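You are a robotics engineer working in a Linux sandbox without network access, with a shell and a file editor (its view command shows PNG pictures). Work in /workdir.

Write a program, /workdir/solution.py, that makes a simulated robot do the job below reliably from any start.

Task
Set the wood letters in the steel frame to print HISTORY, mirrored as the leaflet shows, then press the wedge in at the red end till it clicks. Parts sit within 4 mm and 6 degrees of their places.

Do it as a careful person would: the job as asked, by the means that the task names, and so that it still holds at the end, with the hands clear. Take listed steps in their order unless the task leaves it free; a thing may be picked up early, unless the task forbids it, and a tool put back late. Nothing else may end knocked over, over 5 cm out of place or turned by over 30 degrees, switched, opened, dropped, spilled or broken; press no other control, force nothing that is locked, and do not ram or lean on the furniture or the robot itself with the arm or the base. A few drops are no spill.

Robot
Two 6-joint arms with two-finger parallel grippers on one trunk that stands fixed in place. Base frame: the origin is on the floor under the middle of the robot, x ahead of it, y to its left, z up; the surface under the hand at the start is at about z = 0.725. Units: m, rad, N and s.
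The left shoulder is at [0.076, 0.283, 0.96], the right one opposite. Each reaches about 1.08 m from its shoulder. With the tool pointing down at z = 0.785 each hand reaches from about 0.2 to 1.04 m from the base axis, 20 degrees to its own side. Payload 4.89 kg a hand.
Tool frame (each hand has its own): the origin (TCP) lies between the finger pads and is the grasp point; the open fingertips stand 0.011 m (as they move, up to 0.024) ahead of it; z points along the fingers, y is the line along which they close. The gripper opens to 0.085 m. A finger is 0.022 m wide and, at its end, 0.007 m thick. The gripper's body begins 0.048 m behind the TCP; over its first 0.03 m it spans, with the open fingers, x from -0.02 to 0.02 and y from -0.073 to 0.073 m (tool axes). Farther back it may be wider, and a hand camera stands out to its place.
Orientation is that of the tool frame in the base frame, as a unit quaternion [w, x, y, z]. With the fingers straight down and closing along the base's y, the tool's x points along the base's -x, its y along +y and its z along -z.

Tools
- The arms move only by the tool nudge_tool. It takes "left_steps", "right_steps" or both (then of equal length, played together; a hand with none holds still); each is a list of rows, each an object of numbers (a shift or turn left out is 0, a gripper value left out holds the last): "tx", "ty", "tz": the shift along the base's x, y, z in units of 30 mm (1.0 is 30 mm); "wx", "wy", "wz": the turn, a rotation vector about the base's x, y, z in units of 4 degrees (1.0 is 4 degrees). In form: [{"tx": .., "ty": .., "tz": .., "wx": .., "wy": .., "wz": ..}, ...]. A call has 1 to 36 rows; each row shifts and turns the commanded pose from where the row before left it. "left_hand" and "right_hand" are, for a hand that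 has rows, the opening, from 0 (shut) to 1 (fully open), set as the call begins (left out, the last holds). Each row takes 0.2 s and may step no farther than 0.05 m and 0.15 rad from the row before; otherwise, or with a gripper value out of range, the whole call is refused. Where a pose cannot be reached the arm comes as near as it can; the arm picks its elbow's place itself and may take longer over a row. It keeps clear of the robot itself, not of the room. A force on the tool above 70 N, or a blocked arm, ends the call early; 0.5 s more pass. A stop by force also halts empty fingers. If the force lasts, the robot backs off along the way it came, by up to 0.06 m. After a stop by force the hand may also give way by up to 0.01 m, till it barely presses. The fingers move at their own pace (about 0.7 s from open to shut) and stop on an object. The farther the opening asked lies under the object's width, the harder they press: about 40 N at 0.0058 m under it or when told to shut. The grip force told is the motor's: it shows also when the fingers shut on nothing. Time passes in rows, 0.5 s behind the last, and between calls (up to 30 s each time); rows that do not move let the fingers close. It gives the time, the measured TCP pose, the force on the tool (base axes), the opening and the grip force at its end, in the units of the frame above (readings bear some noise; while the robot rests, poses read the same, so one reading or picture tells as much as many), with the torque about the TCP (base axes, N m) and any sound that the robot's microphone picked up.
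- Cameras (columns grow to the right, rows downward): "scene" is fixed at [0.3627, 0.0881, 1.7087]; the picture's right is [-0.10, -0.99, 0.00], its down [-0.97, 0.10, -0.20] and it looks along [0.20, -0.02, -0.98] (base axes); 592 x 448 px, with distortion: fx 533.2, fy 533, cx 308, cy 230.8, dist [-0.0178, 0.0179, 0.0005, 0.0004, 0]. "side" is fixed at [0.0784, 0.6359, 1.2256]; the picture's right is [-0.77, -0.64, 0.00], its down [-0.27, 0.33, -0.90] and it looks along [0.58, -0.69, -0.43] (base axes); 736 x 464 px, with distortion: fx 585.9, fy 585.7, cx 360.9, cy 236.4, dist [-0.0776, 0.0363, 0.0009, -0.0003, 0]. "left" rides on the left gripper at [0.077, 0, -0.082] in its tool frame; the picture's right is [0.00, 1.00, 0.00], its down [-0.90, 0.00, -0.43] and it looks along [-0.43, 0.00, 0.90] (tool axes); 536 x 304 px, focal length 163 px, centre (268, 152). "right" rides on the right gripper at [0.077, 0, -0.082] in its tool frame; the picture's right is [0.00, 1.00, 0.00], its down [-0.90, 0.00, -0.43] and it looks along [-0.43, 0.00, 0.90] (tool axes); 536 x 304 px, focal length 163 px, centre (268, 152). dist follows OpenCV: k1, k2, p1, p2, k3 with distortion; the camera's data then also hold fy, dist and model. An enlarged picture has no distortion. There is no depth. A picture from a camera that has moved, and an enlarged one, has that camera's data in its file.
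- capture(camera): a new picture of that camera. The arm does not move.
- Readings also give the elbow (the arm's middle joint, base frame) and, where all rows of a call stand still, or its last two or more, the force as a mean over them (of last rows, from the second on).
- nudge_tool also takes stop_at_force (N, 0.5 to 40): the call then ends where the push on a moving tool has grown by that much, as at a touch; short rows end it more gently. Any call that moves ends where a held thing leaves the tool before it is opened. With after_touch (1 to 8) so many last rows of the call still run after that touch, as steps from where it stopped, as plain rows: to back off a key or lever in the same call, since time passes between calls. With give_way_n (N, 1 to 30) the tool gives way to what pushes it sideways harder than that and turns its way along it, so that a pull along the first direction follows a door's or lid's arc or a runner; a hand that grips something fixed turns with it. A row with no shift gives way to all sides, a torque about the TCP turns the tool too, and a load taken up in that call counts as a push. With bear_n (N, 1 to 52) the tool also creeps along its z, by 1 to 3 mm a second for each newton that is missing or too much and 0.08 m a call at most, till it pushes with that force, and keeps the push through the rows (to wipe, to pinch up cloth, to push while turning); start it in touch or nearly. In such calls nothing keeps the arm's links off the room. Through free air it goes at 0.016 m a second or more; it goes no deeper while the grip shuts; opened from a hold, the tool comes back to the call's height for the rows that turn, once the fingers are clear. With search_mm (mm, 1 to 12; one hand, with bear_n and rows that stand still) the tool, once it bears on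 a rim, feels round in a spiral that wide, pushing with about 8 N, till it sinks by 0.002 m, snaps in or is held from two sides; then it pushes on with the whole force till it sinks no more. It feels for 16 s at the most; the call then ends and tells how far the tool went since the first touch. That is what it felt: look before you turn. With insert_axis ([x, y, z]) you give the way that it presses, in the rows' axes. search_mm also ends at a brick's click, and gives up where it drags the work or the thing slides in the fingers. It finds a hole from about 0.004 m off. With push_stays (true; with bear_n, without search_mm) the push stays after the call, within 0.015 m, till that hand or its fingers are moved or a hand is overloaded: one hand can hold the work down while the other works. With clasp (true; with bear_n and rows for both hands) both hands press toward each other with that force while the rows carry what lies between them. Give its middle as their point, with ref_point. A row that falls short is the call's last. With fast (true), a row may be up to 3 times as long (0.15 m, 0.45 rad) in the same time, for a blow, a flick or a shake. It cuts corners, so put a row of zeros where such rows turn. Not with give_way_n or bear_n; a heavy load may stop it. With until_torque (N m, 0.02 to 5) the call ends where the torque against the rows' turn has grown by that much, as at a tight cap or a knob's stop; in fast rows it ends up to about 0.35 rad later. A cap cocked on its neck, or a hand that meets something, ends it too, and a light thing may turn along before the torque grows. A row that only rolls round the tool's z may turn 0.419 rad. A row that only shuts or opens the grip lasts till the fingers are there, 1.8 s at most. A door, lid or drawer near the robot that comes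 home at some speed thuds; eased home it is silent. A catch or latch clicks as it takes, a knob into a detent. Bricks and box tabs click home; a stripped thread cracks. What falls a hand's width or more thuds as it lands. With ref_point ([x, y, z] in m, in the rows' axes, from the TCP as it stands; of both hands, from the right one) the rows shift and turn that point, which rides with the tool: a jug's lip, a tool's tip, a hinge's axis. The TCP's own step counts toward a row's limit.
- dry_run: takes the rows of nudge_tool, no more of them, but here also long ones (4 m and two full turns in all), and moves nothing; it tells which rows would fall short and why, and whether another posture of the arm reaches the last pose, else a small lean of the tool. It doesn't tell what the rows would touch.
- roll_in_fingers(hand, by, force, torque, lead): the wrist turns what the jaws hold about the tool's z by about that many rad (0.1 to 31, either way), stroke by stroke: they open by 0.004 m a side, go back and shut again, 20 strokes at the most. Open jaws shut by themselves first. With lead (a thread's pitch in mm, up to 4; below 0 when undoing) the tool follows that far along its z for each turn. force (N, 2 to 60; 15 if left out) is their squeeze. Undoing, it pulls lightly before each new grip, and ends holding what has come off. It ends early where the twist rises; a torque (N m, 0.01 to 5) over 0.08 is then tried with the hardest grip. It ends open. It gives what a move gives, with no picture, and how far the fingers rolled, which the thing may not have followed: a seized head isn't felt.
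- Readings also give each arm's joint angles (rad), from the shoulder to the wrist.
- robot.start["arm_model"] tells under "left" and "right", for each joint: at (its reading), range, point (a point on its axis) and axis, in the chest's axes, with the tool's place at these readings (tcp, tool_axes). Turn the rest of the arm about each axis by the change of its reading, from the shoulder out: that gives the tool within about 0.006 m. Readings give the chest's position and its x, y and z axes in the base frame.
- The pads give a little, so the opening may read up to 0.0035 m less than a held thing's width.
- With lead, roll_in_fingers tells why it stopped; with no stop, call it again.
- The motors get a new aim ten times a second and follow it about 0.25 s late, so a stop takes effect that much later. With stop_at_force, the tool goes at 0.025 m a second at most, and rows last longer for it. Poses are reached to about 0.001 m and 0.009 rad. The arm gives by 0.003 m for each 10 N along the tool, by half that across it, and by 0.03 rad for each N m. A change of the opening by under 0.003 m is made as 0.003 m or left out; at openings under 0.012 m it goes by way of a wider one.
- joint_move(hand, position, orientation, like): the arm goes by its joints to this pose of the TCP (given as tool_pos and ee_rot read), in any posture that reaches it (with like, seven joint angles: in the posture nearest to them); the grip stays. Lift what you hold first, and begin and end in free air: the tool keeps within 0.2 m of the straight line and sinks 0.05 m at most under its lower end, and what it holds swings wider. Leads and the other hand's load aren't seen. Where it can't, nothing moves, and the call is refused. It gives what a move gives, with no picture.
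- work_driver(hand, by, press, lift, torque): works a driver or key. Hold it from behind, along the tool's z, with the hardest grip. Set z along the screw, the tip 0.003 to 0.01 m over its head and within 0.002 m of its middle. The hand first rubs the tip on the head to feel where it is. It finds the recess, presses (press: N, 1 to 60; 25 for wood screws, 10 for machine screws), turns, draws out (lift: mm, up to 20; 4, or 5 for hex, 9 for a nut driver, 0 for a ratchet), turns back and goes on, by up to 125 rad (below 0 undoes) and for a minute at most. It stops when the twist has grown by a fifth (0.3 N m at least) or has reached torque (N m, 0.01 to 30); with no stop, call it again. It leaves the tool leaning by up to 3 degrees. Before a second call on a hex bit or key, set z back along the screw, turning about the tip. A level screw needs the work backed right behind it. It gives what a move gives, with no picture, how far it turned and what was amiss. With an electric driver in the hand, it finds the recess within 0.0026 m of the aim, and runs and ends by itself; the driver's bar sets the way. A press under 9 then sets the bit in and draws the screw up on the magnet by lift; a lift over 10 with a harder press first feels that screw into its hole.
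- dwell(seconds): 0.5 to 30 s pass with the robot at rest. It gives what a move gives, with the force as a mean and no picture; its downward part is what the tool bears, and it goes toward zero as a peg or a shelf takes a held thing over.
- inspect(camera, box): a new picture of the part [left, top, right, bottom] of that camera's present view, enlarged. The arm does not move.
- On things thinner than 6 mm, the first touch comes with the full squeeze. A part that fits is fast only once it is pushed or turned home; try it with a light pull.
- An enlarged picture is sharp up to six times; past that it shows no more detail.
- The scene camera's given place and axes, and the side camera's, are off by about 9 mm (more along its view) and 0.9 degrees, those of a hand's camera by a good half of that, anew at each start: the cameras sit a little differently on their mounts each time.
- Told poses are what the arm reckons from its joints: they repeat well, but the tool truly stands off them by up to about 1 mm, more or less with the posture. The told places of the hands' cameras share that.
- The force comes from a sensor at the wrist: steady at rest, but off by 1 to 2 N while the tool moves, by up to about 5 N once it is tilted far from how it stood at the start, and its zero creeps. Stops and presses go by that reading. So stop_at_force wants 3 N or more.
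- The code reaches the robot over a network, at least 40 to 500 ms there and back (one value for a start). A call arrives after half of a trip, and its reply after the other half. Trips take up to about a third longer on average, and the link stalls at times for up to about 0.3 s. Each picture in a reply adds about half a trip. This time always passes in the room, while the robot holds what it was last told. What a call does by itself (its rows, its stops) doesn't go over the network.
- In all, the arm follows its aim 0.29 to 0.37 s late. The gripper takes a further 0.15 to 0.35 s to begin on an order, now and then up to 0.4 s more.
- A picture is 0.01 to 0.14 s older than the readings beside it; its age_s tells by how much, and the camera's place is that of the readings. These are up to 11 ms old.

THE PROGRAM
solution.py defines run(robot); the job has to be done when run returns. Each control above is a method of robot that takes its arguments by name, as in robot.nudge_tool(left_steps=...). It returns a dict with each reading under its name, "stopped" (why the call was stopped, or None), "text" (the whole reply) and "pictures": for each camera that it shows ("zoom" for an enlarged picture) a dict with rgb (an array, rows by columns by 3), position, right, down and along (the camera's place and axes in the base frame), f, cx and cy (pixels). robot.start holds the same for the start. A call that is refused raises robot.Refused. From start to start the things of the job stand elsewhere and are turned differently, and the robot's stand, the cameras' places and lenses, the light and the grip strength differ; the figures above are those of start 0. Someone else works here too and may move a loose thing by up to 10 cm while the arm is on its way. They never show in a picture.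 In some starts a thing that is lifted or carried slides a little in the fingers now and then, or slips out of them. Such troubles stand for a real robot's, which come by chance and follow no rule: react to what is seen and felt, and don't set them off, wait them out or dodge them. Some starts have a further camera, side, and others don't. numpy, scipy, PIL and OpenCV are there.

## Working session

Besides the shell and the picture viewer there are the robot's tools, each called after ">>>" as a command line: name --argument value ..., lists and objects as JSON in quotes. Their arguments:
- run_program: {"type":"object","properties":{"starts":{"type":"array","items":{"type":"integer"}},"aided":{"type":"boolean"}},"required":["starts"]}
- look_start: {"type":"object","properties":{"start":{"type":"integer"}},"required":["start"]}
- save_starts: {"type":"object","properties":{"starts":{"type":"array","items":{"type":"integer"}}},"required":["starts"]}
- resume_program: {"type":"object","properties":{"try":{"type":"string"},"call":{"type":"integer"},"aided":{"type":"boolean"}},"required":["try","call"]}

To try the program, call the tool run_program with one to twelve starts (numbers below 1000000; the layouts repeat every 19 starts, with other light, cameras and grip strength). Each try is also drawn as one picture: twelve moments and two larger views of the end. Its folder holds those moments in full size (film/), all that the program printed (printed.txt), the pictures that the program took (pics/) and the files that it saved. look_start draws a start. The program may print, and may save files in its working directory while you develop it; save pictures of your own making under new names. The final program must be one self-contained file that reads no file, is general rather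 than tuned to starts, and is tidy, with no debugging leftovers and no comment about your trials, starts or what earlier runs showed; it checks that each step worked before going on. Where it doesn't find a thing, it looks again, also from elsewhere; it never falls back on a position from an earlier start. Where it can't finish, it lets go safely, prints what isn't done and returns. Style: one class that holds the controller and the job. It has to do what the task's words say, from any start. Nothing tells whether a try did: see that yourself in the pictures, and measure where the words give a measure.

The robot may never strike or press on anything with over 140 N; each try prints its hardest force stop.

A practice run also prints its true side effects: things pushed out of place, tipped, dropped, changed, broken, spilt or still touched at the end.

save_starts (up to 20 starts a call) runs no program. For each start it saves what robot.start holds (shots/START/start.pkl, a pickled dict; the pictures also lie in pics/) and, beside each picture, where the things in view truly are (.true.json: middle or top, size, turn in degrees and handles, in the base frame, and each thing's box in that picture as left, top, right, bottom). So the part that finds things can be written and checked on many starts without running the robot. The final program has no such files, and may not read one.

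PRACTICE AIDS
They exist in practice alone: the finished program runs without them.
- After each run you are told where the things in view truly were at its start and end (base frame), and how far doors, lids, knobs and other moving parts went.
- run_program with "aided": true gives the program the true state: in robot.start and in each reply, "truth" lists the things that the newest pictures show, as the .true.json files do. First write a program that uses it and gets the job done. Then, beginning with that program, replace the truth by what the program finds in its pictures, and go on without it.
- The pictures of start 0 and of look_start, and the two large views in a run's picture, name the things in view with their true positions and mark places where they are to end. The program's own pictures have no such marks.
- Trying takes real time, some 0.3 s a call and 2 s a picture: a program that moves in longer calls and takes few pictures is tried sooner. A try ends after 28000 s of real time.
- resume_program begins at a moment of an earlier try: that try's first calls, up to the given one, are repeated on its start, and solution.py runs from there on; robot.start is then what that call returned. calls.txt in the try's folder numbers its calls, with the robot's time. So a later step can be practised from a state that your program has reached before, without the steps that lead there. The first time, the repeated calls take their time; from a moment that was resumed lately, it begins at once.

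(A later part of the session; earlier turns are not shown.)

```bash
cd /workdir && cat p1_head.py p2_see.py
```

```text
"""Sets the wood letters HISTORY in the steel frame and locks them with the red wedge.

Everything is measured with the hand cameras, by fitting edge models of the parts to enlarged
pictures. Poses are 4 x 4 matrices in the base frame; units are m, rad and N.
"""
import re
from functools import lru_cache
from itertools import product
from types import SimpleNamespace

import cv2
import numpy as np
from scipy.optimize import least_squares
from scipy.spatial.transform import Rotation

MM = 0.001
DEG = np.pi / 180
X, Y, Z = np.eye(3)

# A part's origin is the middle of its body; x runs along the line of type, y to the head of the
# letter and z out of its face.
WORD = "HISTORY"
WEDGE = "wedge"
PARTS = (*WORD, WEDGE)
WIDTH = {name: mm * MM for name, mm in zip(PARTS, (32, 18, 24, 26, 34, 30, 28, 20))}
LENGTH, BODY, RELIEF = 40 * MM, 20 * MM, 3 * MM
REVERSIBLE = ("H", "I", "S", "O", WEDGE)

# The frame's origin is under the middle of its slot; the red end lies toward -x.
FRAME = "frame"
SLOT = np.array([107.3, 20.45]) * MM
OUTSIDE = SLOT + 16 * MM
FLOOR, RIM = 4 * MM, 14 * MM
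STRIPE = np.array([[-120.6, -33.6], [-110.4, 33.6]]) * MM
PATCH = np.array([[-106.9, -20.0], [-86.9, 20.0]]) * MM

DESK, BOARD = 0.725, 0.731
TRAY_HEIGHT, LEAFLET_SLOPE = 45 * MM, 63 * DEG
WORK_AREA = np.array([[0.30, -0.56], [0.86, 0.56]])
OVERVIEW_PLACES = ((0.64, 0.18), (0.56, 0.09), (0.65, 0.29), (0.60, 0.22))
MOST_STEPS = 45

SIDE = {"left": 1, "right": -1}
FULL_OPENING = 0.085
PAD_WIDTH = 22 * MM
TRAVEL_HEIGHT = 0.815
PARKING = np.array([0.40, 0.48, 0.95])
WRIST_LINK, WRIST_TO_TCP, ARM_STRETCH, TWIST_LIMIT = 0.1, 0.242, 0.80, 2.95
TIP_OVER_FOOT = 12 * MM         # keeps the fingers above the frame's rim
ENOUGH_ROOM, AMPLE_ROOM = 2.5 * MM, 5 * MM
ROW_SHIFT, ROW_TURN, ROWS_PER_CALL = 30 * MM, 4 * DEG, 36

# Pictures are held as (log brightness, log red/green, log blue/green). These mixtures of the three
# rise across the outline of a letter's inked face, and into red paint.
OFF_INK = np.array([0.35, 1.0, -1.0], np.float32)
REDNESS = np.array([0.0, 1.0, 1.0], np.float32)
PLAIN_EDGE, INK_EDGE, RED_EDGE = range(3)

# The share of a model's edges that a picture has to bear out, and how far a fit may stray (m, rad).
GOOD_FIT = {**dict.fromkeys(WORD, 0.6), WEDGE: 0.48, FRAME: 0.45}
ANY_WAY = (0.01, 0.01, 0.01, 0.3, 0.3, 0.3)
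LEVEL_ONLY = (1e-3, 1e-3, 1e-6, 1e-5, 1e-5, 0.02)


class Setback(Exception):
    """A step has failed in a way that a new look and a new attempt can mend."""


class Unfinished(Exception):
    """The job cannot be carried on."""


def make_pose(position=(0, 0, 0), axes=np.eye(3)):
    pose = np.eye(4)
    pose[:3, :3], pose[:3, 3] = axes, position
    return pose


def turn(vector):
    return Rotation.from_rotvec(vector).as_matrix()


def turn_between(start, end):
    """The rotation vector that takes one pose's axes to another's."""
    return Rotation.from_matrix(end[:3, :3] @ start[:3, :3].T).as_rotvec()


def swing(start, end):
    """The shortest rotation vector that takes one direction to another."""
    axis = np.cross(start, end)
    return axis / max(np.linalg.norm(axis), 1e-9) * np.arctan2(np.linalg.norm(axis), start @ end)


def shifted(pose, shift=(0, 0, 0), rotation=(0, 0, 0)):
    """The pose shifted, and turned about its own origin, in base axes."""
    return make_pose(pose[:3, 3] + shift, turn(rotation) @ pose[:3, :3])


def carry(pose, points):
    return points @ pose[:3, :3].T + pose[:3, 3]


def wrap(angle):
    return (angle + np.pi) % (2 * np.pi) - np.pi


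def heading(pose):
    return np.arctan2(pose[1, 0], pose[0, 0])


def pointing_down(yaw, tilt=0.0):
    """Tool axes with the fingers down; a positive tilt lifts the camera."""
    return turn(yaw * Z) @ np.diag([-1.0, 1.0, -1.0]) @ turn(tilt * Y)


def grid(*axes):
    return np.stack(np.meshgrid(*axes, indexing="ij"), -1).reshape(-1, len(axes)).astype(float)


def spread(limit, step):
    count = int(limit / step + 1e-6)
    return np.arange(-count, count + 1) * step


def rectangle(low, high):
    return [(low[0], low[1]), (high[0], low[1]), (high[0], high[1]), (low[0], high[1])]


def box(low, high):
    """A box as its pose and its half sizes."""
    low, high = np.array(low, float), np.array(high, float)
    return make_pose((low + high) / 2), np.abs(high - low) / 2


def box_distance(points, solid):
    """How far each point lies outside the box; negative inside it."""
    pose, half = solid
    over = np.abs((points - pose[:3, 3]) @ pose[:3, :3]) - half
    return np.linalg.norm(np.maximum(over, 0), axis=-1) + np.minimum(over.max(-1), 0)


def box_points(solids):
    """Points spread through the boxes, their corners among them."""
    return np.concatenate([carry(pose, grid(*(np.linspace(-h, h, min(int(h / (3 * MM)) + 2, 7)) for h in half)))
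                           for pose, half in solids])


def hidden(points, eye, solids):
    """Which points have one of the boxes between them and the eye."""
    result = np.zeros(len(points), bool)
    for pose, half in solids:
        start = (points - pose[:3, 3]) @ pose[:3, :3]
        way = (eye - points) @ pose[:3, :3] + 1e-12
        ends = (-half - start) / way, (half - start) / way
        enter, leave = np.minimum(*ends).max(1), np.maximum(*ends).min(1)
        result |= (enter < leave) & (leave > 0) & (enter < 1)
    return result


def glyph_outlines(letter):
    """The outlines of a letter's mirrored face, each running with the ink on its left."""
    def arc(centre, radii, first, last):
        angles = np.radians(np.linspace(first, last, abs(last - first) // 15 + 1))
        return [tuple(p) for p in centre + radii * np.c_[np.cos(angles), np.sin(angles)]]

    def with_half_turn(points):
        return points + [(-x, -y) for x, y in points]

    def with_mirror(points):
        return points + [(-x, y) for x, y in points[::-1]]

    outlines = {
        "H": [with_mirror([(8, -3.25), (8, -18), (14.5, -18), (14.5, 18), (8, 18), (8, 3.25)])],
        "I": [with_mirror([(7.5, -18), (7.5, -11.5), (3.25, -11.5), (3.25, 11.5), (7.5, 11.5), (7.5, 18)])],
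        "S": [with_half_turn(arc((0, 7.375), (10.5, 10.625), -90, 160) + arc((0, 7.375), (4, 4.125), 160, -90))],
        "T": [with_mirror([(3.25, -18), (3.25, 11.5), (11.5, 11.5), (11.5, 18)])],
        "O": [with_half_turn(arc((0, 4), (15.5, 14), 0, 180)), with_half_turn(arc((0, 4), (9, 7.5), 180, 0))],
        "R": [[(-13.5, -18), (-6, -18), (1.9, -4.5), (7, -4.5), (7, -18), (13.5, -18), (13.5, 18)]
              + arc((-2.25, 6.75), (11.25, 11.25), 90, 253),
              [(7, 11.5), (7, 2)] + arc((-2.25, 6.75), (4.75, 4.75), 270, 90)],
        "Y": [with_mirror([(3.25, -18), (3.25, -3), (12.75, 18), (5.6, 18), (0, 5.5)])],
    }
    return [np.array(outline) * MM for outline in outlines[letter]]


def edge_points(start, end, face, other_face, kind, spacing):
    """Rows of (point, direction, the normals of the two faces that meet there, kind of edge)."""
    length = np.linalg.norm(end - start)
    count = int(round(length / spacing))
    return [np.r_[start + (end - start) * (k + 0.5) / count, (end - start) / length, face, other_face, kind]
            for k in range(count)]


def outline_edges(outline, height, kind=PLAIN_EDGE, spacing=2 * MM):
    """Edge points round a level outline that faces up."""
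    corners = np.c_[outline, np.full(len(outline), height)]
    rows = []
    for start, end in zip(corners, np.roll(corners, -1, 0)):
        if np.any(start != end):
            outward = np.cross(end - start, Z) / np.linalg.norm(end - start)
            rows += edge_points(start, end, Z, outward, kind, spacing)
    return rows


def body_edges(levels, spacing=3 * MM):
    """Edge points of a body that is given by its half width, half length and z at each level, from the foot up."""
    rings = np.array([[(*corner, z) for corner in rectangle((-x, -y), (x, y))] for x, y, z in levels])
    sides, rises = np.roll(rings, -1, 1) - rings, np.diff(rings, axis=0)
    flanks = np.cross(sides[:-1], rises)
    flanks /= np.linalg.norm(flanks, axis=2, keepdims=True)
    faces = np.concatenate([[[-Z] * 4], flanks, [[Z] * 4]])
    rows = []
    for level, k in product(range(len(rings)), range(4)):
        corner = rings[level, k]
        rows += edge_points(corner, corner + sides[level, k], *faces[level:level + 2, k], PLAIN_EDGE, spacing)
        if level < len(rises):
            rows += edge_points(corner, corner + rises[level, k], *flanks[level, [k - 1, k]], PLAIN_EDGE, spacing)
    return rows


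def build_model(name):
    """The edges of a part or of the frame, and the boxes that it fills."""
    if name == FRAME:
        rows = outline_edges(rectangle(*STRIPE), RIM, RED_EDGE)
        rows += [row for row in outline_edges(rectangle(*PATCH), FLOOR, RED_EDGE) if row[9] > 0.5]
        for half, height, sense in ((OUTSIDE, RIM - MM, 1), (OUTSIDE - MM, RIM, 1),
                                    (SLOT + 1.5 * MM, RIM, -1), (SLOT, RIM - 1.5 * MM, -1)):
            rows += outline_edges(rectangle(-half, half)[::sense], height, spacing=4 * MM)
        solids = [box((*-OUTSIDE, 0), (*OUTSIDE, FLOOR)),
                  box((-OUTSIDE[0] - 16 * MM, -13 * MM, 0), (-OUTSIDE[0], 13 * MM, 9 * MM))]
        for sign in (-1, 1):
            solids += [box((-OUTSIDE[0], sign * SLOT[1], 0), (OUTSIDE[0], sign * OUTSIDE[1], RIM)),
                       box((sign * SLOT[0], -OUTSIDE[1], 0), (sign * OUTSIDE[0], OUTSIDE[1], RIM))]
        cores = [(pose, half - 1.6 * MM) for pose, half in solids]
    else:
        half = size_of(name) / 2
        if name == WEDGE:
            rows = body_edges(np.array([(5.5, 18.75, -10), (10, 20, -3.75), (10, 20, 9.5)]) * MM)
            solids, cores = [box(-half, half)], []
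        else:
            rows = body_edges([half * (1, 1, -1), half])
            for outline in glyph_outlines(name):
                rows += outline_edges(outline, BODY / 2 + RELIEF, INK_EDGE, 1.5 * MM)
            solids, cores = [box(-half, half + RELIEF * Z)], [box(0.3 * MM - half, half - 0.3 * MM)]
    rows = np.array(rows)
    return SimpleNamespace(points=rows[:, :3], along=rows[:, 3:6], face=rows[:, 6:9], other_face=rows[:, 9:12],
                           kind=rows[:, 12].astype(int), solids=solids, cores=cores)


def paint(outlines, low, high, pixel):
    """A picture of filled outlines over a rectangle, with x along its columns and y along its rows."""
    size = np.round((np.array(high) - low) / pixel).astype(int)
    corner = (np.array(low) + high - size * pixel) / 2
    fine = np.zeros(size[::-1] * 8, np.float32)
    cv2.fillPoly(fine, [np.round((np.array(o) - corner) / pixel * 8).astype(np.int32) for o in outlines], 1)
    return cv2.GaussianBlur(cv2.resize(fine, tuple(size.tolist()), interpolation=cv2.INTER_AREA), (0, 0), 0.7)


def size_of(name):
    return np.array([WIDTH[name], LENGTH, BODY])


def axis_up(pose):
    """The part's own axis that points most nearly up."""
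    index = np.abs(pose[2, :3]).argmax()
    return np.eye(3)[index] * np.sign(pose[2, index])


def resting(name, place, up, yaw, level=BOARD):
    """The pose of a part that rests on a level surface with this axis of its own up."""
    axes = turn(yaw * Z) @ turn(swing(up, Z) if up[2] > -1 else np.pi * Y)
    return make_pose((*place[:2], level + np.abs(up) @ size_of(name) / 2), axes)


def leaning(poses, angle):
    """Each pose as it is, and tipped by the angle over each of its four sides."""
    return [pose @ make_pose(axes=turn(angle * axis)) for pose in poses for axis in (0 * X, X, -X, Y, -Y, Z, -Z)
            if not axis @ axis_up(pose)]


def make_grasp(name, up, closing, tip, lean=0.0, drawback=0.0):
    """A hold on a part, in its own axes: the fingers come from `up`, lean about `closing` and end at `tip`."""
    ahead, width = turn(lean * closing) @ -up, np.abs(closing) @ size_of(name)
    axes = np.column_stack([np.cross(closing, ahead), closing, ahead])
    tool = make_pose(tip - ahead * tip_reach(width), axes)
    return SimpleNamespace(tool=tool, grip=np.linalg.inv(tool), width=width, drawback=drawback)


def tip_reach(opening):
    """How far the fingertips stand ahead of the TCP."""
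    return np.interp(opening, (0, 0.025, 0.04, 0.051, 0.07, 0.085), (23.7, 23.6, 22.0, 20.4, 16.0, 10.6)) * MM


def hand_solids(opening):
    """Boxes that enclose the gripper, its camera and the wrist, in the tool frame; the fingers come first."""
    tip, inner, solids = tip_reach(opening), opening / 2, []
    for half_width, thickness, first, last in ((11, 7, 0, 38), (9, 14, 8, 45), (14, 22, 40, 70)):
        for sign in (-1, 1):
            solids.append(box((-half_width * MM, sign * inner, tip - last * MM),
                              (half_width * MM, sign * (inner + thickness * MM), tip - first * MM)))
    span = 0.062 + 0.011 * opening / FULL_OPENING
    return solids + [box((-0.02, -span, -0.078), (0.02, span, -0.048)),
                     box((-0.04, -0.045, -0.28), (0.04, 0.045, -0.078)),
                     box((0.058, -0.022, -0.122), (0.104, 0.022, -0.074))]


@lru_cache(maxsize=None)
def hand_points(opening):
    return box_points(hand_solids(opening))


class Typesetter:
    """The controller and the job."""

    def __init__(self, robot):
        self.robot = robot
        self.reading = robot.start
        self.models = {name: build_model(name) for name in (*PARTS, FRAME)}
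        self.lens, self.mount, self.aim, self.shoulder = {}, {}, {}, {}
        for hand in SIDE:
            picture, arm = robot.start["pictures"][hand], robot.start["arm_model"][hand]
            self.lens[hand] = SimpleNamespace(
                f=picture["f"], centre=np.array([picture["cx"], picture["cy"]]),
                size=np.array(picture["rgb"].shape[1::-1]),
                on_tool=np.linalg.inv(self.tool(hand)) @ self.told_camera(picture))
            self.mount[hand] = np.eye(4)    # the camera's true place, seen from its told one
            self.aim[hand] = self.tool(hand)
            pivot = np.array(arm["point"][0])
            self.shoulder[hand] = (pivot + robot.start["chest position"], (arm["tcp"] - pivot) @ arm["axis"][1])
        self.calibrated = set()
        self.moves_reckoned = dict.fromkeys(SIDE, 1)
        self.overviews = {}
        self.furniture = []     # boxes round the leaflet, the tray and the paper racks
        self.bumps = []         # boxes where the fingers met something that was not seen
        self.poses = {}         # where the frame and the loose parts are
        self.sightings = {}     # the views that each loose part's pose rests on
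        self.seated = {}        # where the set parts are, in the frame's own axes
        self.held = None        # the part in a hand: name, hand, width and pose in the tool frame
        self.unchecked = None   # a part that has to be looked for, and where
        self.doubt_frame = False
        self.clicked = False

    # ---------------------------------------------------------------- what is where

    def pose_of(self, name):
        if self.held and self.held.name == name:
            return self.tool(self.held.hand) @ self.held.grip
        if name in self.seated and FRAME in self.poses:
            return self.poses[FRAME] @ self.seated[name]
        return self.poses.get(name)

    def solids(self, without=()):
        """The boxes filled by the frame and the parts."""
        return [(self.pose_of(name) @ pose, half) for name, model in self.models.items()
                if name not in without and self.pose_of(name) is not None for pose, half in model.solids]

    # ---------------------------------------------------------------- pictures

    @staticmethod
    def told_camera(picture):
        axes = np.column_stack([picture["right"], picture["down"], picture["along"]])
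        return make_pose(picture["position"], Rotation.from_matrix(axes).as_matrix())

    def snap(self, hand, centre, half_height):
        """An enlarged picture of a part of a hand camera's view, given in shares of the view's size."""
        size = self.lens[hand].size
        half = size * np.clip(half_height, 1 / 12, 1 / 2)
        centre = np.clip(size * centre, half, size - half)
        corners = [int(round(value)) for value in (*(centre - half), *(centre + half))]
        return self.develop(hand, self.robot.inspect(camera=hand, box=corners)["pictures"]["zoom"])

    def develop(self, hand, picture):
        red, green, blue = cv2.split(np.log(cv2.GaussianBlur(picture["rgb"].astype(np.float32), (0, 0), 1) + 8))
        tool = self.tool(hand)
        return SimpleNamespace(
            hand=hand, told=self.told_camera(picture), f=picture["f"], size=np.array(red.shape[::-1]),
            centre=np.array([picture["cx"], picture["cy"]]),
            colour=np.dstack([(red + green + blue) / 3, red - green, blue - green]),
            fingers=[(tool @ pose, half) for pose, half in hand_solids(self.opening(hand))[:7]])

    def look(self, hand, point, radius):
        """An enlarged picture of what lies within the radius round the point."""
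        lens = self.lens[hand]
        seen = carry(np.linalg.inv(self.tool(hand) @ lens.on_tool @ self.mount[hand]), point)
        scale = lens.f / max(seen[2], 0.01)
        return self.snap(hand, (lens.centre + scale * seen[:2]) / lens.size, scale * radius / lens.size[1])

    def camera(self, view):
        return view.told @ self.mount[view.hand]

    def project(self, view, points):
        camera = self.camera(view)
        seen = (points - camera[:3, 3]) @ camera[:3, :3]
        return view.centre + view.f * seen[..., :2] / np.maximum(seen[..., 2:], 0.01)

    def pixel_size(self, view, point):
        camera = self.camera(view)
        return (point - camera[:3, 3]) @ camera[:3, 2] / view.f

    @staticmethod
    def sample(image, pixels):
        """The image's values at a table of pixel positions; zero outside it."""
        return np.concatenate([cv2.remap(image, rows.astype(np.float32), None, cv2.INTER_LINEAR)
                               for rows in np.array_split(pixels, len(pixels) // 30000 + 1)])

    def plan_view(self, view, image, height, pixel, yaw=0.0):
        """The image as it lies on a level plane, with each pixel's place and whether it was seen."""
        axes = turn(yaw * Z)[:2, :2]
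        corners = np.array(rectangle(*WORK_AREA)) @ axes
        steps = [np.arange(low, high, pixel) for low, high in zip(corners.min(0), corners.max(0))]
        places = np.dstack(np.meshgrid(*steps)) @ axes.T
        pixels = self.project(view, np.dstack([places, np.full(places.shape[:2], height)]))
        seen = np.all((pixels > 0) & (pixels < view.size - 1) & (places > WORK_AREA[0]) & (places < WORK_AREA[1]), 2)
        return self.sample(image, pixels), places, seen

    # ---------------------------------------------------------------- fitting the models

    def find_edges(self, name, view, pose, reach):
        """For each visible point of the model, the edges that cross its normal within the reach."""
        model, eye = self.models[name], self.camera(view)[:3, 3]
        points = carry(pose, model.points)
        toward = (eye - points) @ pose[:3, :3]
        toward /= np.linalg.norm(toward, axis=1)[:, None]
        facing, other_facing = (model.face * toward).sum(1), (model.other_face * toward).sum(1)
        pixels = self.project(view, points)
        visible = (np.maximum(facing, other_facing) > 0.1) & np.all((pixels > 4) & (pixels < view.size - 5), 1)
        others = [(place, half - 0.8 * MM) for place, half in self.solids((name, *self.seated) if name == FRAME
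                                                                          else (name,))]
        if name == FRAME:
            others += [(pose @ self.seated[part] @ place, half) for part in self.seated
                       for place, half in self.models[part].solids]
        others += [(pose @ place, half) for place, half in model.cores] + view.fingers
        visible[visible] = ~hidden(points[visible], eye, others)
        if visible.sum() < 8:
            return None

        points, pixels = points[visible], pixels[visible]
        along = self.project(view, points + 0.1 * MM * model.along[visible] @ pose[:3, :3].T) - pixels
        along /= np.linalg.norm(along, axis=1)[:, None]
        outward = np.c_[-along[:, 1], along[:, 0]]
        scale = self.pixel_size(view, points.mean(0))
        span = int(reach / scale) + 4
        offsets = np.arange(-span, span + 1)
        lines = np.clip(pixels[:, None] + offsets[:, None] * outward[:, None], 2, view.size - 3)
        profile = np.mean([self.sample(view.colour, lines + k * along[:, None]) for k in (-2, 0, 2)], 0)
        slope = np.gradient(profile, axis=1)

        kind = np.where(facing > 0.2, model.kind, PLAIN_EDGE)[visible]
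        strength = np.linalg.norm(slope, axis=2) / 0.025
        strength[kind == INK_EDGE] = slope[kind == INK_EDGE] @ OFF_INK / 0.04
        strength[kind == RED_EDGE] = slope[kind == RED_EDGE] @ -REDNESS / 0.03
        before, peak, after = strength[:, :-2], strength[:, 1:-1], strength[:, 2:]
        is_peak = (peak > before) & (peak >= after) & (peak > 0.4)
        bend = np.minimum(before - 2 * peak + after, -1e-6)
        return SimpleNamespace(
            view=view, points=model.points[visible], pixels=pixels, outward=outward, scale=scale, kind=kind,
            offset=offsets[1:-1] + is_peak * (before - after) / (2 * bend),
            weight=is_peak * peak ** 2 / (1 + peak ** 2))

    def pull(self, edges, pose, blur):
        """Each point's distance to the edges near it (pixels), their weight, and how the pose moves it."""
        points = carry(pose, edges.points)
        pixels = self.project(edges.view, points)
        gaps = edges.offset - ((pixels - edges.pixels) * edges.outward).sum(1)[:, None]
        weights = edges.weight * np.exp(-0.5 * (gaps / max(blur / edges.scale, 1.0)) ** 2)
        total = weights.sum(1)
        rates = np.column_stack([((self.project(edges.view, points + 1e-5 * axis) - pixels) * edges.outward).sum(1)
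                                 for axis in (X, Y, Z)]) / 1e-5
        return ((weights * gaps).sum(1) / (total + 1e-9), np.minimum(total, 1),
                np.c_[rates, np.cross(points - pose[:3, 3], rates)])

    def fit(self, name, views, guess, reach=3 * MM, freedom=ANY_WAY):
        """The pose near the guess that lays the model on the views' edges, and the share of it that they bear out."""
        pose, stiffness = guess, np.diag(1 / np.square(freedom))
        for blur in (reach / 2, reach / 4, 0.4 * MM, 0.25 * MM):
            found = [edges for view in views if (edges := self.find_edges(name, view, pose, 3 * blur))]
            if not found:
                return guess, 0.0
            for _ in range(6):
                matrix = stiffness.copy()
                vector = stiffness @ np.r_[guess[:3, 3] - pose[:3, 3], turn_between(pose, guess)]
                for edges in found:
                    gaps, weights, rates = self.pull(edges, pose, blur)
                    weights = weights * np.where(edges.kind == PLAIN_EDGE, 0.4, 1) / (1 + blur / edges.scale) ** 2
                    matrix += rates.T @ (rates * weights[:, None])
                    vector += rates.T @ (gaps * weights)
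                step = np.linalg.solve(matrix, vector)
                pose = shifted(pose, step[:3], step[3:])
        support = np.concatenate([self.pull(edges, pose, 0.3 * MM)[1] for edges in found])
        return pose, support.sum() / (len(support) + 10)

    def edge_field(self, view, blur):
        """The strength and doubled direction of a view's edges, smeared over so many pixels."""
        across, down = (cv2.Sobel(view.colour, -1, *order, scale=1 / 8) for order in ((1, 0), (0, 1)))
        xx, xy, yy = (across * across).sum(2), (across * down).sum(2), (down * down).sum(2)
        field = np.dstack([xx - yy, 2 * xy]) / (xx + yy + 0.04 ** 2)[..., None]
        return cv2.GaussianBlur(field, (0, 0), blur)

    def search(self, name, views, guesses, shifts, step, tries=4, **options):
        """Tries every guess at every shift against the views' edges, and fits the most promising."""
        model = self.models[name]
        pick = slice(None, None, len(model.points) // 120 + 1)
        fields = [self.edge_field(view, max(0.5 * step / self.pixel_size(view, guesses[0][:3, 3]), 1))
                  for view in views]
        ranked = []
        for guess in guesses:
            points = carry(guess, model.points[pick])
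            votes, count = np.zeros(len(shifts)), 10
            for view, field in zip(views, fields):
                toward = (self.camera(view)[:3, 3] - points) @ guess[:3, :3]
                visible = (model.face[pick] * toward).sum(1) > 0
                visible |= (model.kind[pick] == PLAIN_EDGE) & ((model.other_face[pick] * toward).sum(1) > 0)
                if not visible.any():
                    continue
                ahead = points[visible] + 0.1 * MM * model.along[pick][visible] @ guess[:3, :3].T
                along = self.project(view, ahead) - self.project(view, points[visible])
                doubled = 2 * np.arctan2(along[:, 1], along[:, 0])
                values = self.sample(field, self.project(view, points[visible] + shifts[:, None]))
                votes -= values[..., 0] @ np.cos(doubled) + values[..., 1] @ np.sin(doubled)
                count += visible.sum()
            ranked.append((votes.max() / count, shifted(guess, shifts[votes.argmax()])))
        ranked.sort(key=lambda entry: -entry[0])
        return max((self.fit(name, views, pose, reach=max(step, 2 * MM), **options) for _, pose in ranked[:tries]),
                   key=lambda result: result[1])

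    def match_patterns(self, view, image, height, patterns, pixel=1.5 * MM):
        """Where each pattern lies best on a level plane, as (correlation, name, pose)."""
        if not patterns:
            return []
        image = cv2.GaussianBlur(image, (0, 0), max(0.4 * pixel / self.pixel_size(view, [*WORK_AREA.mean(0), height]), 0.3))
        matches = []
        for yaw in np.arange(0, np.pi, 7.5 * DEG):
            plan, places, seen = self.plan_view(view, image, height, pixel, yaw)
            plan += np.random.default_rng(0).normal(0, 0.03, plan.shape).astype(np.float32)
            for (name, shape), half_turns in product(patterns.items(), (0, 1)):
                if half_turns and name in REVERSIBLE:
                    continue
                pattern = np.rot90(paint(*shape, pixel), 2 * half_turns).copy()
                scores = cv2.matchTemplate(plan, pattern, cv2.TM_CCOEFF_NORMED)
                rows, columns = pattern.shape
                scores *= seen[rows // 2:, columns // 2:][:scores.shape[0], :scores.shape[1]]
                for _ in range(3):
                    _, score, _, (column, row) = cv2.minMaxLoc(scores)
                    middle = (places[row, column] + places[row + rows - 1, column + columns - 1]) / 2
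                    pose = make_pose((*middle, height), turn((yaw + half_turns * np.pi) * Z))
                    matches.append((score, name, pose @ make_pose((*-np.add(*shape[1:]) / 2, 0))))
                    cv2.circle(scores, (column, row), int(0.025 / pixel), 0, -1)
        return matches
```

```bash
cd /workdir && cat p2b_find.py p2c_study.py p2d_survey.py p3_move.py
```

```text
    def solve_mount(self, hand, name, sightings):
        """Finds the camera's true place from (view, fitted pose) pairs of one part; returns the misfit."""
        points = self.models[name].points[::4]
        seen = [self.project(view, carry(pose, points)) for view, pose in sightings]
        first = sightings[0][1]

        def misfit(values):
            self.mount[hand] = make_pose(values[:3], turn(values[3:6]))
            placed = carry(shifted(first, values[6:9], values[9:]), points)
            errors = [(self.project(view, placed) - pixels).ravel() * self.pixel_size(view, first[:3, 3])
                      for (view, _), pixels in zip(sightings, seen)]
            return np.concatenate([*errors, values[:3] * 0.1, values[3:6] * 0.06]) / MM

        values = least_squares(misfit, np.zeros(12), x_scale=0.01).x
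        return shifted(first, values[6:9], values[9:]), np.sqrt(np.mean(misfit(values) ** 2)) * MM

    # ---------------------------------------------------------------- close looks

    def nearer_hand(self, point):
        """The hand to look with: the one that holds something has to stay in use."""
        if self.held:
            return self.held.hand
        return min(SIDE, key=lambda hand: np.linalg.norm(self.wrist(hand, point, -Z)[1]))

    def look_from(self, hand, point, radius, twist=0.0, tilt=0.0):
        """Looks at the point from above it, or from as near to that as reach and furniture allow."""
        axes = self.wrist(hand, point, -Z)[0] @ turn(twist * Z) @ turn(tilt * Y)
        above = self.raised(make_pose(point - 0.08 * axes[:, 2], axes))
        homeward = np.array([0.45, 0.2 * SIDE[hand], above[2, 3] + 0.05]) - above[:3, 3]
        for share in np.linspace(0, 1, 21):
            pose = shifted(above, share * homeward)
            if self.reaches(hand, pose) and self.clearance(pose, FULL_OPENING, []) > AMPLE_ROOM:
                break
        self.travel(hand, pose, opening=None if self.held else FULL_OPENING)
        return self.look(hand, point, radius)

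    def search_near(self, name, views, guess, limit=14 * MM):
        """Looks for an upright letter close to the guess, also turned the way in which it is easily mistaken."""
        yaws = grid((0, np.pi / 2 if name in REVERSIBLE else np.pi), spread(5 * DEG, 5 * DEG)).sum(1)
        guesses = leaning([guess @ make_pose(axes=turn(yaw * Z)) for yaw in yaws], 14 * DEG)
        shifts = grid(spread(limit, 1.5 * MM), spread(limit, 1.5 * MM), spread(6 * MM, 6 * MM))
        return self.search(name, views, guesses, shifts, 2 * MM, tries=12)

    def search_widely(self, name, views, point):
        """Looks for a part round the point, lying on any of its faces and perhaps propped up on something."""
        shifts = grid(spread(36 * MM, 3 * MM), spread(36 * MM, 3 * MM), np.arange(-5, 27, 6) * MM)
        shifts = shifts[self.vacant(np.array([*point[:2], BOARD + BODY / 2]) + shifts, name)]
        flat = [resting(name, point, up, yaw) for up in ((Z, X, Y, -Z) if name in REVERSIBLE else (Z, X, -X, Y, -Y, -Z))
                for yaw in np.arange(0, 2 * np.pi, 12 * DEG)]
        fits = [(None, 0.0)]
        for guesses in (flat, leaning(flat, 18 * DEG), leaning(flat, 36 * DEG)):
            if len(shifts) and max(score for _, score in fits) < GOOD_FIT[name] + 0.08:
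                fits.append(self.search(name, views, guesses, shifts, 3 * MM, tries=30))
        return max(fits, key=lambda fit: fit[1])

    def vacant(self, points, name):
        """Which points could be the middle of this part, given everything else."""
        gaps = [box_distance(points, solid) for solid in self.solids((name,)) + self.furniture]
        return np.min([np.ones(len(points)), *gaps], axis=0) > 5 * MM

    def plausible(self, name, views, pose):
        """Whether a part can lie there, and its upper side has the colour and the markings that it should."""
        up = axis_up(pose)
        top = carry(pose, (grid(*[spread(0.35, 0.07)] * 3) * (1 - np.abs(up)) + up / 2) * size_of(name))[None]
        colours = np.array([self.sample(view.colour, self.project(view, top))[0] for view in views])
        red = np.median(colours @ REDNESS) > 0.35
        blank = np.ptp(np.percentile(colours @ OFF_INK, (10, 90), axis=1), axis=0).min() < 0.35
        return (red == (name == WEDGE) and (red or blank or up[2] > 0) and pose[2, 3] > DESK + 6 * MM
                and self.vacant(pose[None, :3, 3], name)[0])

    def accept(self, name, views, pose, score):
        """Takes a fit for the place of a loose part if the pictures bear it out."""
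        if score < GOOD_FIT[name] or not self.plausible(name, views, pose):
            return False
        self.poses[name], self.sightings[name] = pose, views
        return True

    def study(self, name, guess, thorough=True):
        """Measures a part that may lie about there; tells whether it was found."""
        self.poses.pop(name, None)
        point = guess[:3, 3]
        hand = self.nearer_hand(point)
        if name != WEDGE and axis_up(guess)[2] > 0:
            views = [self.look_from(hand, point, 36 * MM)]
            if self.accept(name, views, *self.search_near(name, views, guess)) or not thorough:
                return name in self.poses
        views = [self.look_from(hand, point, 50 * MM, twist) for twist in spread(120 * DEG, 120 * DEG)]
        return self.accept(name, views, *self.search_widely(name, views, point))

    def study_frame(self, guess):
        """Measures the frame from two sides; tells whether it was found."""
        self.poses.pop(FRAME, None)
        point = guess[:3, 3]
        hand = self.nearer_hand(point)
        across = wrap(2 * self.twist(hand, make_pose(point, guess[:3, :3] @ pointing_down(90 * DEG)))) / 2
        views = [self.look_from(hand, point, 0.1, across - np.copysign(twist, across)) for twist in (0, 150 * DEG)]
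        red_end = make_pose((PATCH[0, 0], 0, 0))
        guesses = [guess @ red_end @ make_pose(axes=turn(yaw * Z)) @ np.linalg.inv(red_end) @ make_pose(axes=turn(dip * Y))
                   for yaw in spread(9 * DEG, 1.5 * DEG) for dip in spread(2.5 * DEG, 2.5 * DEG)]
        shifts = grid(spread(16 * MM, 2 * MM), spread(16 * MM, 2 * MM), (-3 * MM, 0))
        pose, score = self.search(FRAME, views, guesses, shifts, 2.5 * MM, tries=8)
        if score >= GOOD_FIT[FRAME]:
            self.poses[FRAME] = pose
        return FRAME in self.poses

    def calibrate(self, hand, name, guess):
        """Finds how the camera truly sits on the hand, from views all round one letter."""
        sightings, pose = [], guess
        for stance in np.array([(0, 0), (0, 22), (-85, 0), (0, -18), (85, 0)]) * DEG:
            view = self.look_from(hand, pose[:3, 3], 40 * MM, *stance)
            pose, score = self.search_near(name, [view], pose, 24 * MM)
            if score < GOOD_FIT[name]:
                return
            sightings.append((view, pose))
        views = [view for view, _ in sightings]
        pose, misfit = self.solve_mount(hand, name, sightings)
        if misfit < 0.35 * MM and self.accept(name, views[-2:], *self.fit(name, views, pose)):
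            self.calibrated.add(hand)
        else:
            self.mount[hand] = np.eye(4)

    # ---------------------------------------------------------------- searching the desk

    def find_leaflet(self):
        """Finds the sloping plane on which two pictures, taken side by side, look alike."""
        views = []
        for y in (0.10, 0.0):
            self.travel("left", make_pose((0.61, y, 0.98), pointing_down(0, -20 * DEG)))
            views.append(self.snap("left", (0.5, 0.4), 0.4))
        up_slope, across = np.arange(0.01, 0.2, 3 * MM), spread(0.24, 3 * MM)
        sheet = grid(up_slope, across, [0]).reshape(len(up_slope), -1, 3)

        def likeness(plane):
            pictures = [self.sample(view.colour, self.project(view, carry(plane, sheet))) for view in views]
            first, second = (np.tanh(np.diff(cv2.GaussianBlur(picture, (0, 0), 1), axis=1) / 0.04)
                             for picture in pictures)
            return np.mean(first * second) - 0.25 * np.mean((first - second) ** 2)

        plane = max((make_pose((foot, 0, DESK), turn(yaw * Z) @ turn(-LEAFLET_SLOPE * Y))
                     for foot in np.arange(0.62, 0.9, 3 * MM) for yaw in spread(14 * DEG, 2 * DEG)), key=likeness)
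        place, half = box((-0.2, -0.6, -0.4), (0.32, 0.6, 0))
        self.furniture = [(plane @ place, half)]

    def find_tray(self, view):
        """Puts boxes round the blue tray and the paper racks behind it."""
        plan, places, seen = self.plan_view(view, view.colour, DESK, 2 * MM)
        blue = cv2.morphologyEx(np.uint8(seen & (plan[..., 2] - plan[..., 1] > 0.7)), cv2.MORPH_OPEN, np.ones((7, 7)))
        if blue.sum() > 2000:
            labels = cv2.connectedComponents(blue)[1]
            low, high = np.percentile(places[labels == np.bincount(labels[labels > 0]).argmax()], (0.2, 99.8), axis=0)
            self.furniture[1:] = [box((*low, DESK), (*high, DESK + TRAY_HEIGHT)),
                                  box((high[0], low[1], DESK), (high[0] + 0.3, high[1] + 0.02, DESK + 0.3))]

    def take_overviews(self, x, y):
        self.overviews = {}
        for hand in sorted(SIDE, key=self.parked) if not self.held else [self.held.hand]:
            self.travel(hand, make_pose((x, 0 if self.held else y * SIDE[hand], 1.01), pointing_down(0, 16 * DEG)),
                        opening=None if self.held else FULL_OPENING)
            self.overviews[hand] = self.snap(hand, (0.5, 0.35), 0.35)

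    def candidates(self, names):
        """Places in the overviews that look like these things from above, as (name, pose), best first."""
        letters = {name: (glyph_outlines(name), -size_of(name)[:2] / 2, size_of(name)[:2] / 2)
                   for name in names if name in WORD}
        half = size_of(WEDGE)[:2] / 2
        reds = {WEDGE: ([rectangle(-half, half)], -half - 9 * MM, half + 9 * MM),
                FRAME: ([rectangle(*STRIPE), rectangle(*PATCH)], (-0.131, -0.04), (-0.065, 0.04))}
        reds = {name: shape for name, shape in reds.items() if name in names}
        matches = []
        for view in self.overviews.values():
            matches += self.match_patterns(view, view.colour @ -OFF_INK, BOARD + BODY + RELIEF, letters)
            matches += self.match_patterns(view, view.colour @ REDNESS, BOARD + RIM, reds)
        matches.sort(key=lambda match: -match[0])
        return [(name, shifted(pose, (BOARD + (name != FRAME) * BODY / 2 - pose[2, 3]) * Z))
                for score, name, pose in matches if score > 0.6]

    def lying_candidate(self, name, tried):
        """The place in the overviews that looks most like the letter with its face not up."""
        shifts = grid(*(np.arange(low, high, 3 * MM) for low, high in WORK_AREA.T), [0])
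        shifts = shifts[self.vacant(shifts + (BOARD + BODY / 2) * Z, name)]
        for point in tried:
            shifts = shifts[np.linalg.norm(shifts[:, :2] - point[:2], axis=1) > 0.03]
        guesses = [resting(name, (0, 0), up, yaw, (DESK + BOARD) / 2) for up in (X, Y, -Z)
                   for yaw in np.arange(0, np.pi, 12 * DEG)]
        fits = [(*self.search(name, [view], guesses, shifts, 4 * MM, tries=30), view) for view in self.overviews.values()]
        return max(fits, key=lambda fit: (self.plausible(name, fit[2:], fit[0]), fit[1]))[0]

    def try_candidates(self, names):
        """Looks closely at the likeliest places of each of these things until it is found."""
        tried = {name: [] for name in names}
        for name, pose in self.candidates(names):
            point = carry(pose, PATCH[0, 0] * X + RIM * Z) if name == FRAME else pose[:3, 3]
            if (name not in self.poses and self.vacant(point[None], name)[0] and len(tried[name]) < 2
                    and all(np.linalg.norm(point - other) > 0.02 for other in tried[name])):
                tried[name].append(point)
                if name == FRAME:
                    self.study_frame(pose)
                else:
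                    self.study(name, pose, thorough=False)

    def calibrate_hands(self):
        letters = [(name, pose) for name, pose in self.candidates(WORD) if self.vacant(pose[None, :3, 3], name)[0]]
        for hand in sorted(SIDE, key=self.parked):
            within_reach = [(name, pose) for name, pose in letters
                            if np.linalg.norm(self.wrist(hand, pose[:3, 3], -Z)[1]) < ARM_STRETCH - 0.15]
            for name, pose in within_reach[:3]:
                if hand not in self.calibrated:
                    self.calibrate(hand, name, pose)

    def missing(self, names=(FRAME, *PARTS)):
        return [name for name in names if name not in self.poses and name not in self.seated
                and not (self.held and self.held.name == name)]

    def search_desk(self):
        """Finds whatever has no known place, looking from other places as long as something is left."""
        for attempt, station in enumerate(OVERVIEW_PLACES):
            if not self.missing():
                return
            if attempt > 1:
                self.poses = {name: pose for name, pose in self.poses.items() if name == FRAME or self.held}
            self.take_overviews(*station)
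            if len(self.calibrated) < len(SIDE):
                self.find_tray(self.overviews["right"])
                self.calibrate_hands()
                if len(self.calibrated) < len(SIDE):
                    continue
                self.find_tray(self.overviews["right"])
            for names in ((FRAME,), WORD, (WEDGE,)):
                self.try_candidates(self.missing(names))
            for name in self.missing(PARTS):
                tried = []
                while name not in self.poses and len(tried) < 2:
                    guess = self.lying_candidate(name, tried)
                    tried.append(guess[:3, 3])
                    self.study(name, guess)
        if self.missing():
            raise Unfinished(f"could not find: {', '.join(self.missing())}")

    def free_spots(self, name):
        """Bare places with room round them that both hands reach, the nearest to the part first."""
        spots = grid(np.arange(0.38, 0.7, 0.02), spread(0.24, 0.03), [BOARD])
        patches = spots[:, None] + grid(spread(36 * MM, 3 * MM), spread(36 * MM, 3 * MM), [0])
        bareness = np.max([self.sample(1 - np.linalg.norm(self.edge_field(view, 1), axis=2),
                                       self.project(view, patches)).min(1) for view in self.overviews.values()], axis=0)
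        room = np.min([box_distance(spots, solid) for solid in self.solids() + self.furniture], axis=0)
        spots = [spot for spot in spots[(bareness > 0.75) & (room > 0.055)]
                 if all(self.reaches(hand, make_pose(spot + 0.03 * Z, pointing_down(0))) for hand in SIDE)]
        return sorted(spots, key=lambda spot: np.linalg.norm(spot - self.pose_of(name)[:3, 3]))

    # ---------------------------------------------------------------- moving the arms

    def tool(self, hand):
        w, x, y, z = self.reading[f"{hand}_ee_rot"]
        return make_pose(self.reading[f"{hand}_tool_pos"], Rotation.from_quat([x, y, z, w]).as_matrix())

    def opening(self, hand):
        return self.reading[f"{hand}_width"]

    def wrist(self, hand, position, ahead):
        """The tool's axes with the last joint at zero, and the first wrist joint's place from the shoulder."""
        pivot, offset = self.shoulder[hand]
        centre = position - WRIST_TO_TCP * ahead - pivot
        bearing = np.arctan2(centre[1], centre[0]) - np.arcsin(np.clip(offset / np.hypot(*centre[:2]), -1, 1))
        across = turn(bearing * Z) @ Y
        back = np.cross(across, ahead) / np.linalg.norm(np.cross(across, ahead))
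        return np.column_stack([back, np.cross(ahead, back), ahead]), centre + WRIST_LINK * back - offset * across

    def twist(self, hand, pose):
        """The last joint's angle at this pose of the tool."""
        x, y, _ = pose[:3, 0] @ self.wrist(hand, pose[:3, 3], pose[:3, 2])[0]
        return np.arctan2(y, x)

    def reaches(self, hand, pose):
        """Whether the arm gets to the pose and lifts from it, with its wrist well above the desk."""
        joint = self.wrist(hand, pose[:3, 3], pose[:3, 2])[1]
        lift = max(TRAVEL_HEIGHT - pose[2, 3], 0) * Z
        return (0.25 < np.linalg.norm(joint) and np.linalg.norm(joint + lift) < ARM_STRETCH
                and abs(self.twist(hand, pose)) < TWIST_LIMIT and joint[2] + self.shoulder[hand][0][2] > DESK + 0.11)

    def way(self, hand, start, goal, step):
        """Poses along the straight line, with the wrist turning the way round that its range allows."""
        lean, twists = swing(start[:3, 2], goal[:3, 2]), (self.twist(hand, start), self.twist(hand, goal))
        count = int(np.linalg.norm(goal[:3, 3] - start[:3, 3]) / step) + 1
        while True:
            poses = [start]
            for share in np.arange(1, count + 1) / count:
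                position = start[:3, 3] + share * (goal[:3, 3] - start[:3, 3])
                axes = self.wrist(hand, position, turn(share * lean) @ start[:3, 2])[0]
                poses.append(make_pose(position, axes @ turn(np.interp(share, (0, 1), twists) * Z)))
            widest = max(np.linalg.norm(turn_between(*pair)) for pair in zip(poses, poses[1:]))
            if widest < 0.145:
                return poses[1:]
            count = int(count * min(widest / 0.145, 2)) + 1

    def move(self, hand, *goals, opening=None, step=0.04, **options):
        """Takes the tool through the goals; tells whether it got there without being stopped."""
        poses = [self.aim[hand]]
        for goal in goals:
            poses += self.way(hand, poses[-1], goal, step)
        rows = [dict(zip(("tx", "ty", "tz", "wx", "wy", "wz"),
                         np.r_[(end[:3, 3] - start[:3, 3]) / ROW_SHIFT, turn_between(start, end) / ROW_TURN].tolist()))
                for start, end in zip(poses, poses[1:])]
        if opening is not None:
            options[f"{hand}_hand"] = float(np.clip(opening / FULL_OPENING, 0, 1))
        for first in range(0, len(rows), ROWS_PER_CALL):
            self.reading = self.robot.nudge_tool(**{f"{hand}_steps": rows[first:first + ROWS_PER_CALL]}, **options)
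            if all(name in self.seated for name in WORD) and re.search(r"heard:.*(snap|click)", self.reading["text"]):
                self.clicked = True
            if self.reading["stopped"]:
                break

        # The commanded pose is not told: it is reckoned from the rows and drawn toward the measured one.
        tool, stop = self.tool(hand), self.reading["stopped"] or ""
        miss = tool[:3, 3] - poses[-1][:3, 3]
        arrived = not stop and np.linalg.norm(miss) < 4 * MM
        self.moves_reckoned[hand] = min(self.moves_reckoned[hand] + 1, 4) if arrived else 0
        share = 1 / max(self.moves_reckoned[hand], 1)
        self.aim[hand] = shifted(poses[-1], share * miss, share * turn_between(poses[-1], tool))

        held = self.held
        if held and held.hand == hand and (self.opening(hand) < held.width - 6 * MM or "left the tool" in stop):
            self.unchecked, self.held = (held.name, resting(held.name, tool[:3, 3], Z, heading(tool @ held.grip))), None
            raise Setback(f"{held.name} slipped out of the fingers")
        return arrived

    def set_fingers(self, hand, opening):
        self.move(hand, self.aim[hand], opening=opening)

    def raised(self, pose):
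        return shifted(pose, max(TRAVEL_HEIGHT - pose[2, 3], 0) * Z)

    def travel(self, hand, goal, opening=None):
        """Goes over everything on the desk to a pose in free air, after sending the other hand aside."""
        if goal[1, 3] * SIDE[hand] < PARKING[1]:
            self.park(*(other for other in SIDE if other != hand))
        for _ in range(2):
            stations = [self.aim[hand], self.raised(self.aim[hand]), self.raised(goal)]
            stations = [pose for before, pose in zip(stations, stations[1:])
                        if not np.allclose(pose, before, atol=2 * MM) and not np.allclose(pose, goal, atol=2 * MM)]
            if self.move(hand, *stations, goal, opening=opening):
                return
            if self.reading["stopped"]:
                break
        raise Setback(f"the {hand} arm did not get where it had to go")

    def parked(self, hand):
        return np.linalg.norm(self.aim[hand][:3, 3] - PARKING * (1, SIDE[hand], 1)) < 0.01

    def park(self, hand):
        if not self.parked(hand):
            self.travel(hand, make_pose(PARKING * (1, SIDE[hand], 1), pointing_down(0)))

    def clearance(self, pose, opening, obstacles, floor=BOARD - 2 * MM):
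        """The least gap between the hand at this pose and the obstacles, the furniture or the floor."""
        points = carry(pose, hand_points(round(opening, 3)))
        return min([points[:, 2].min() - floor] + [box_distance(points, solid).min() for solid in obstacles]
                   + [box_distance(points, solid).min() - 5 * MM for solid in self.furniture])
```

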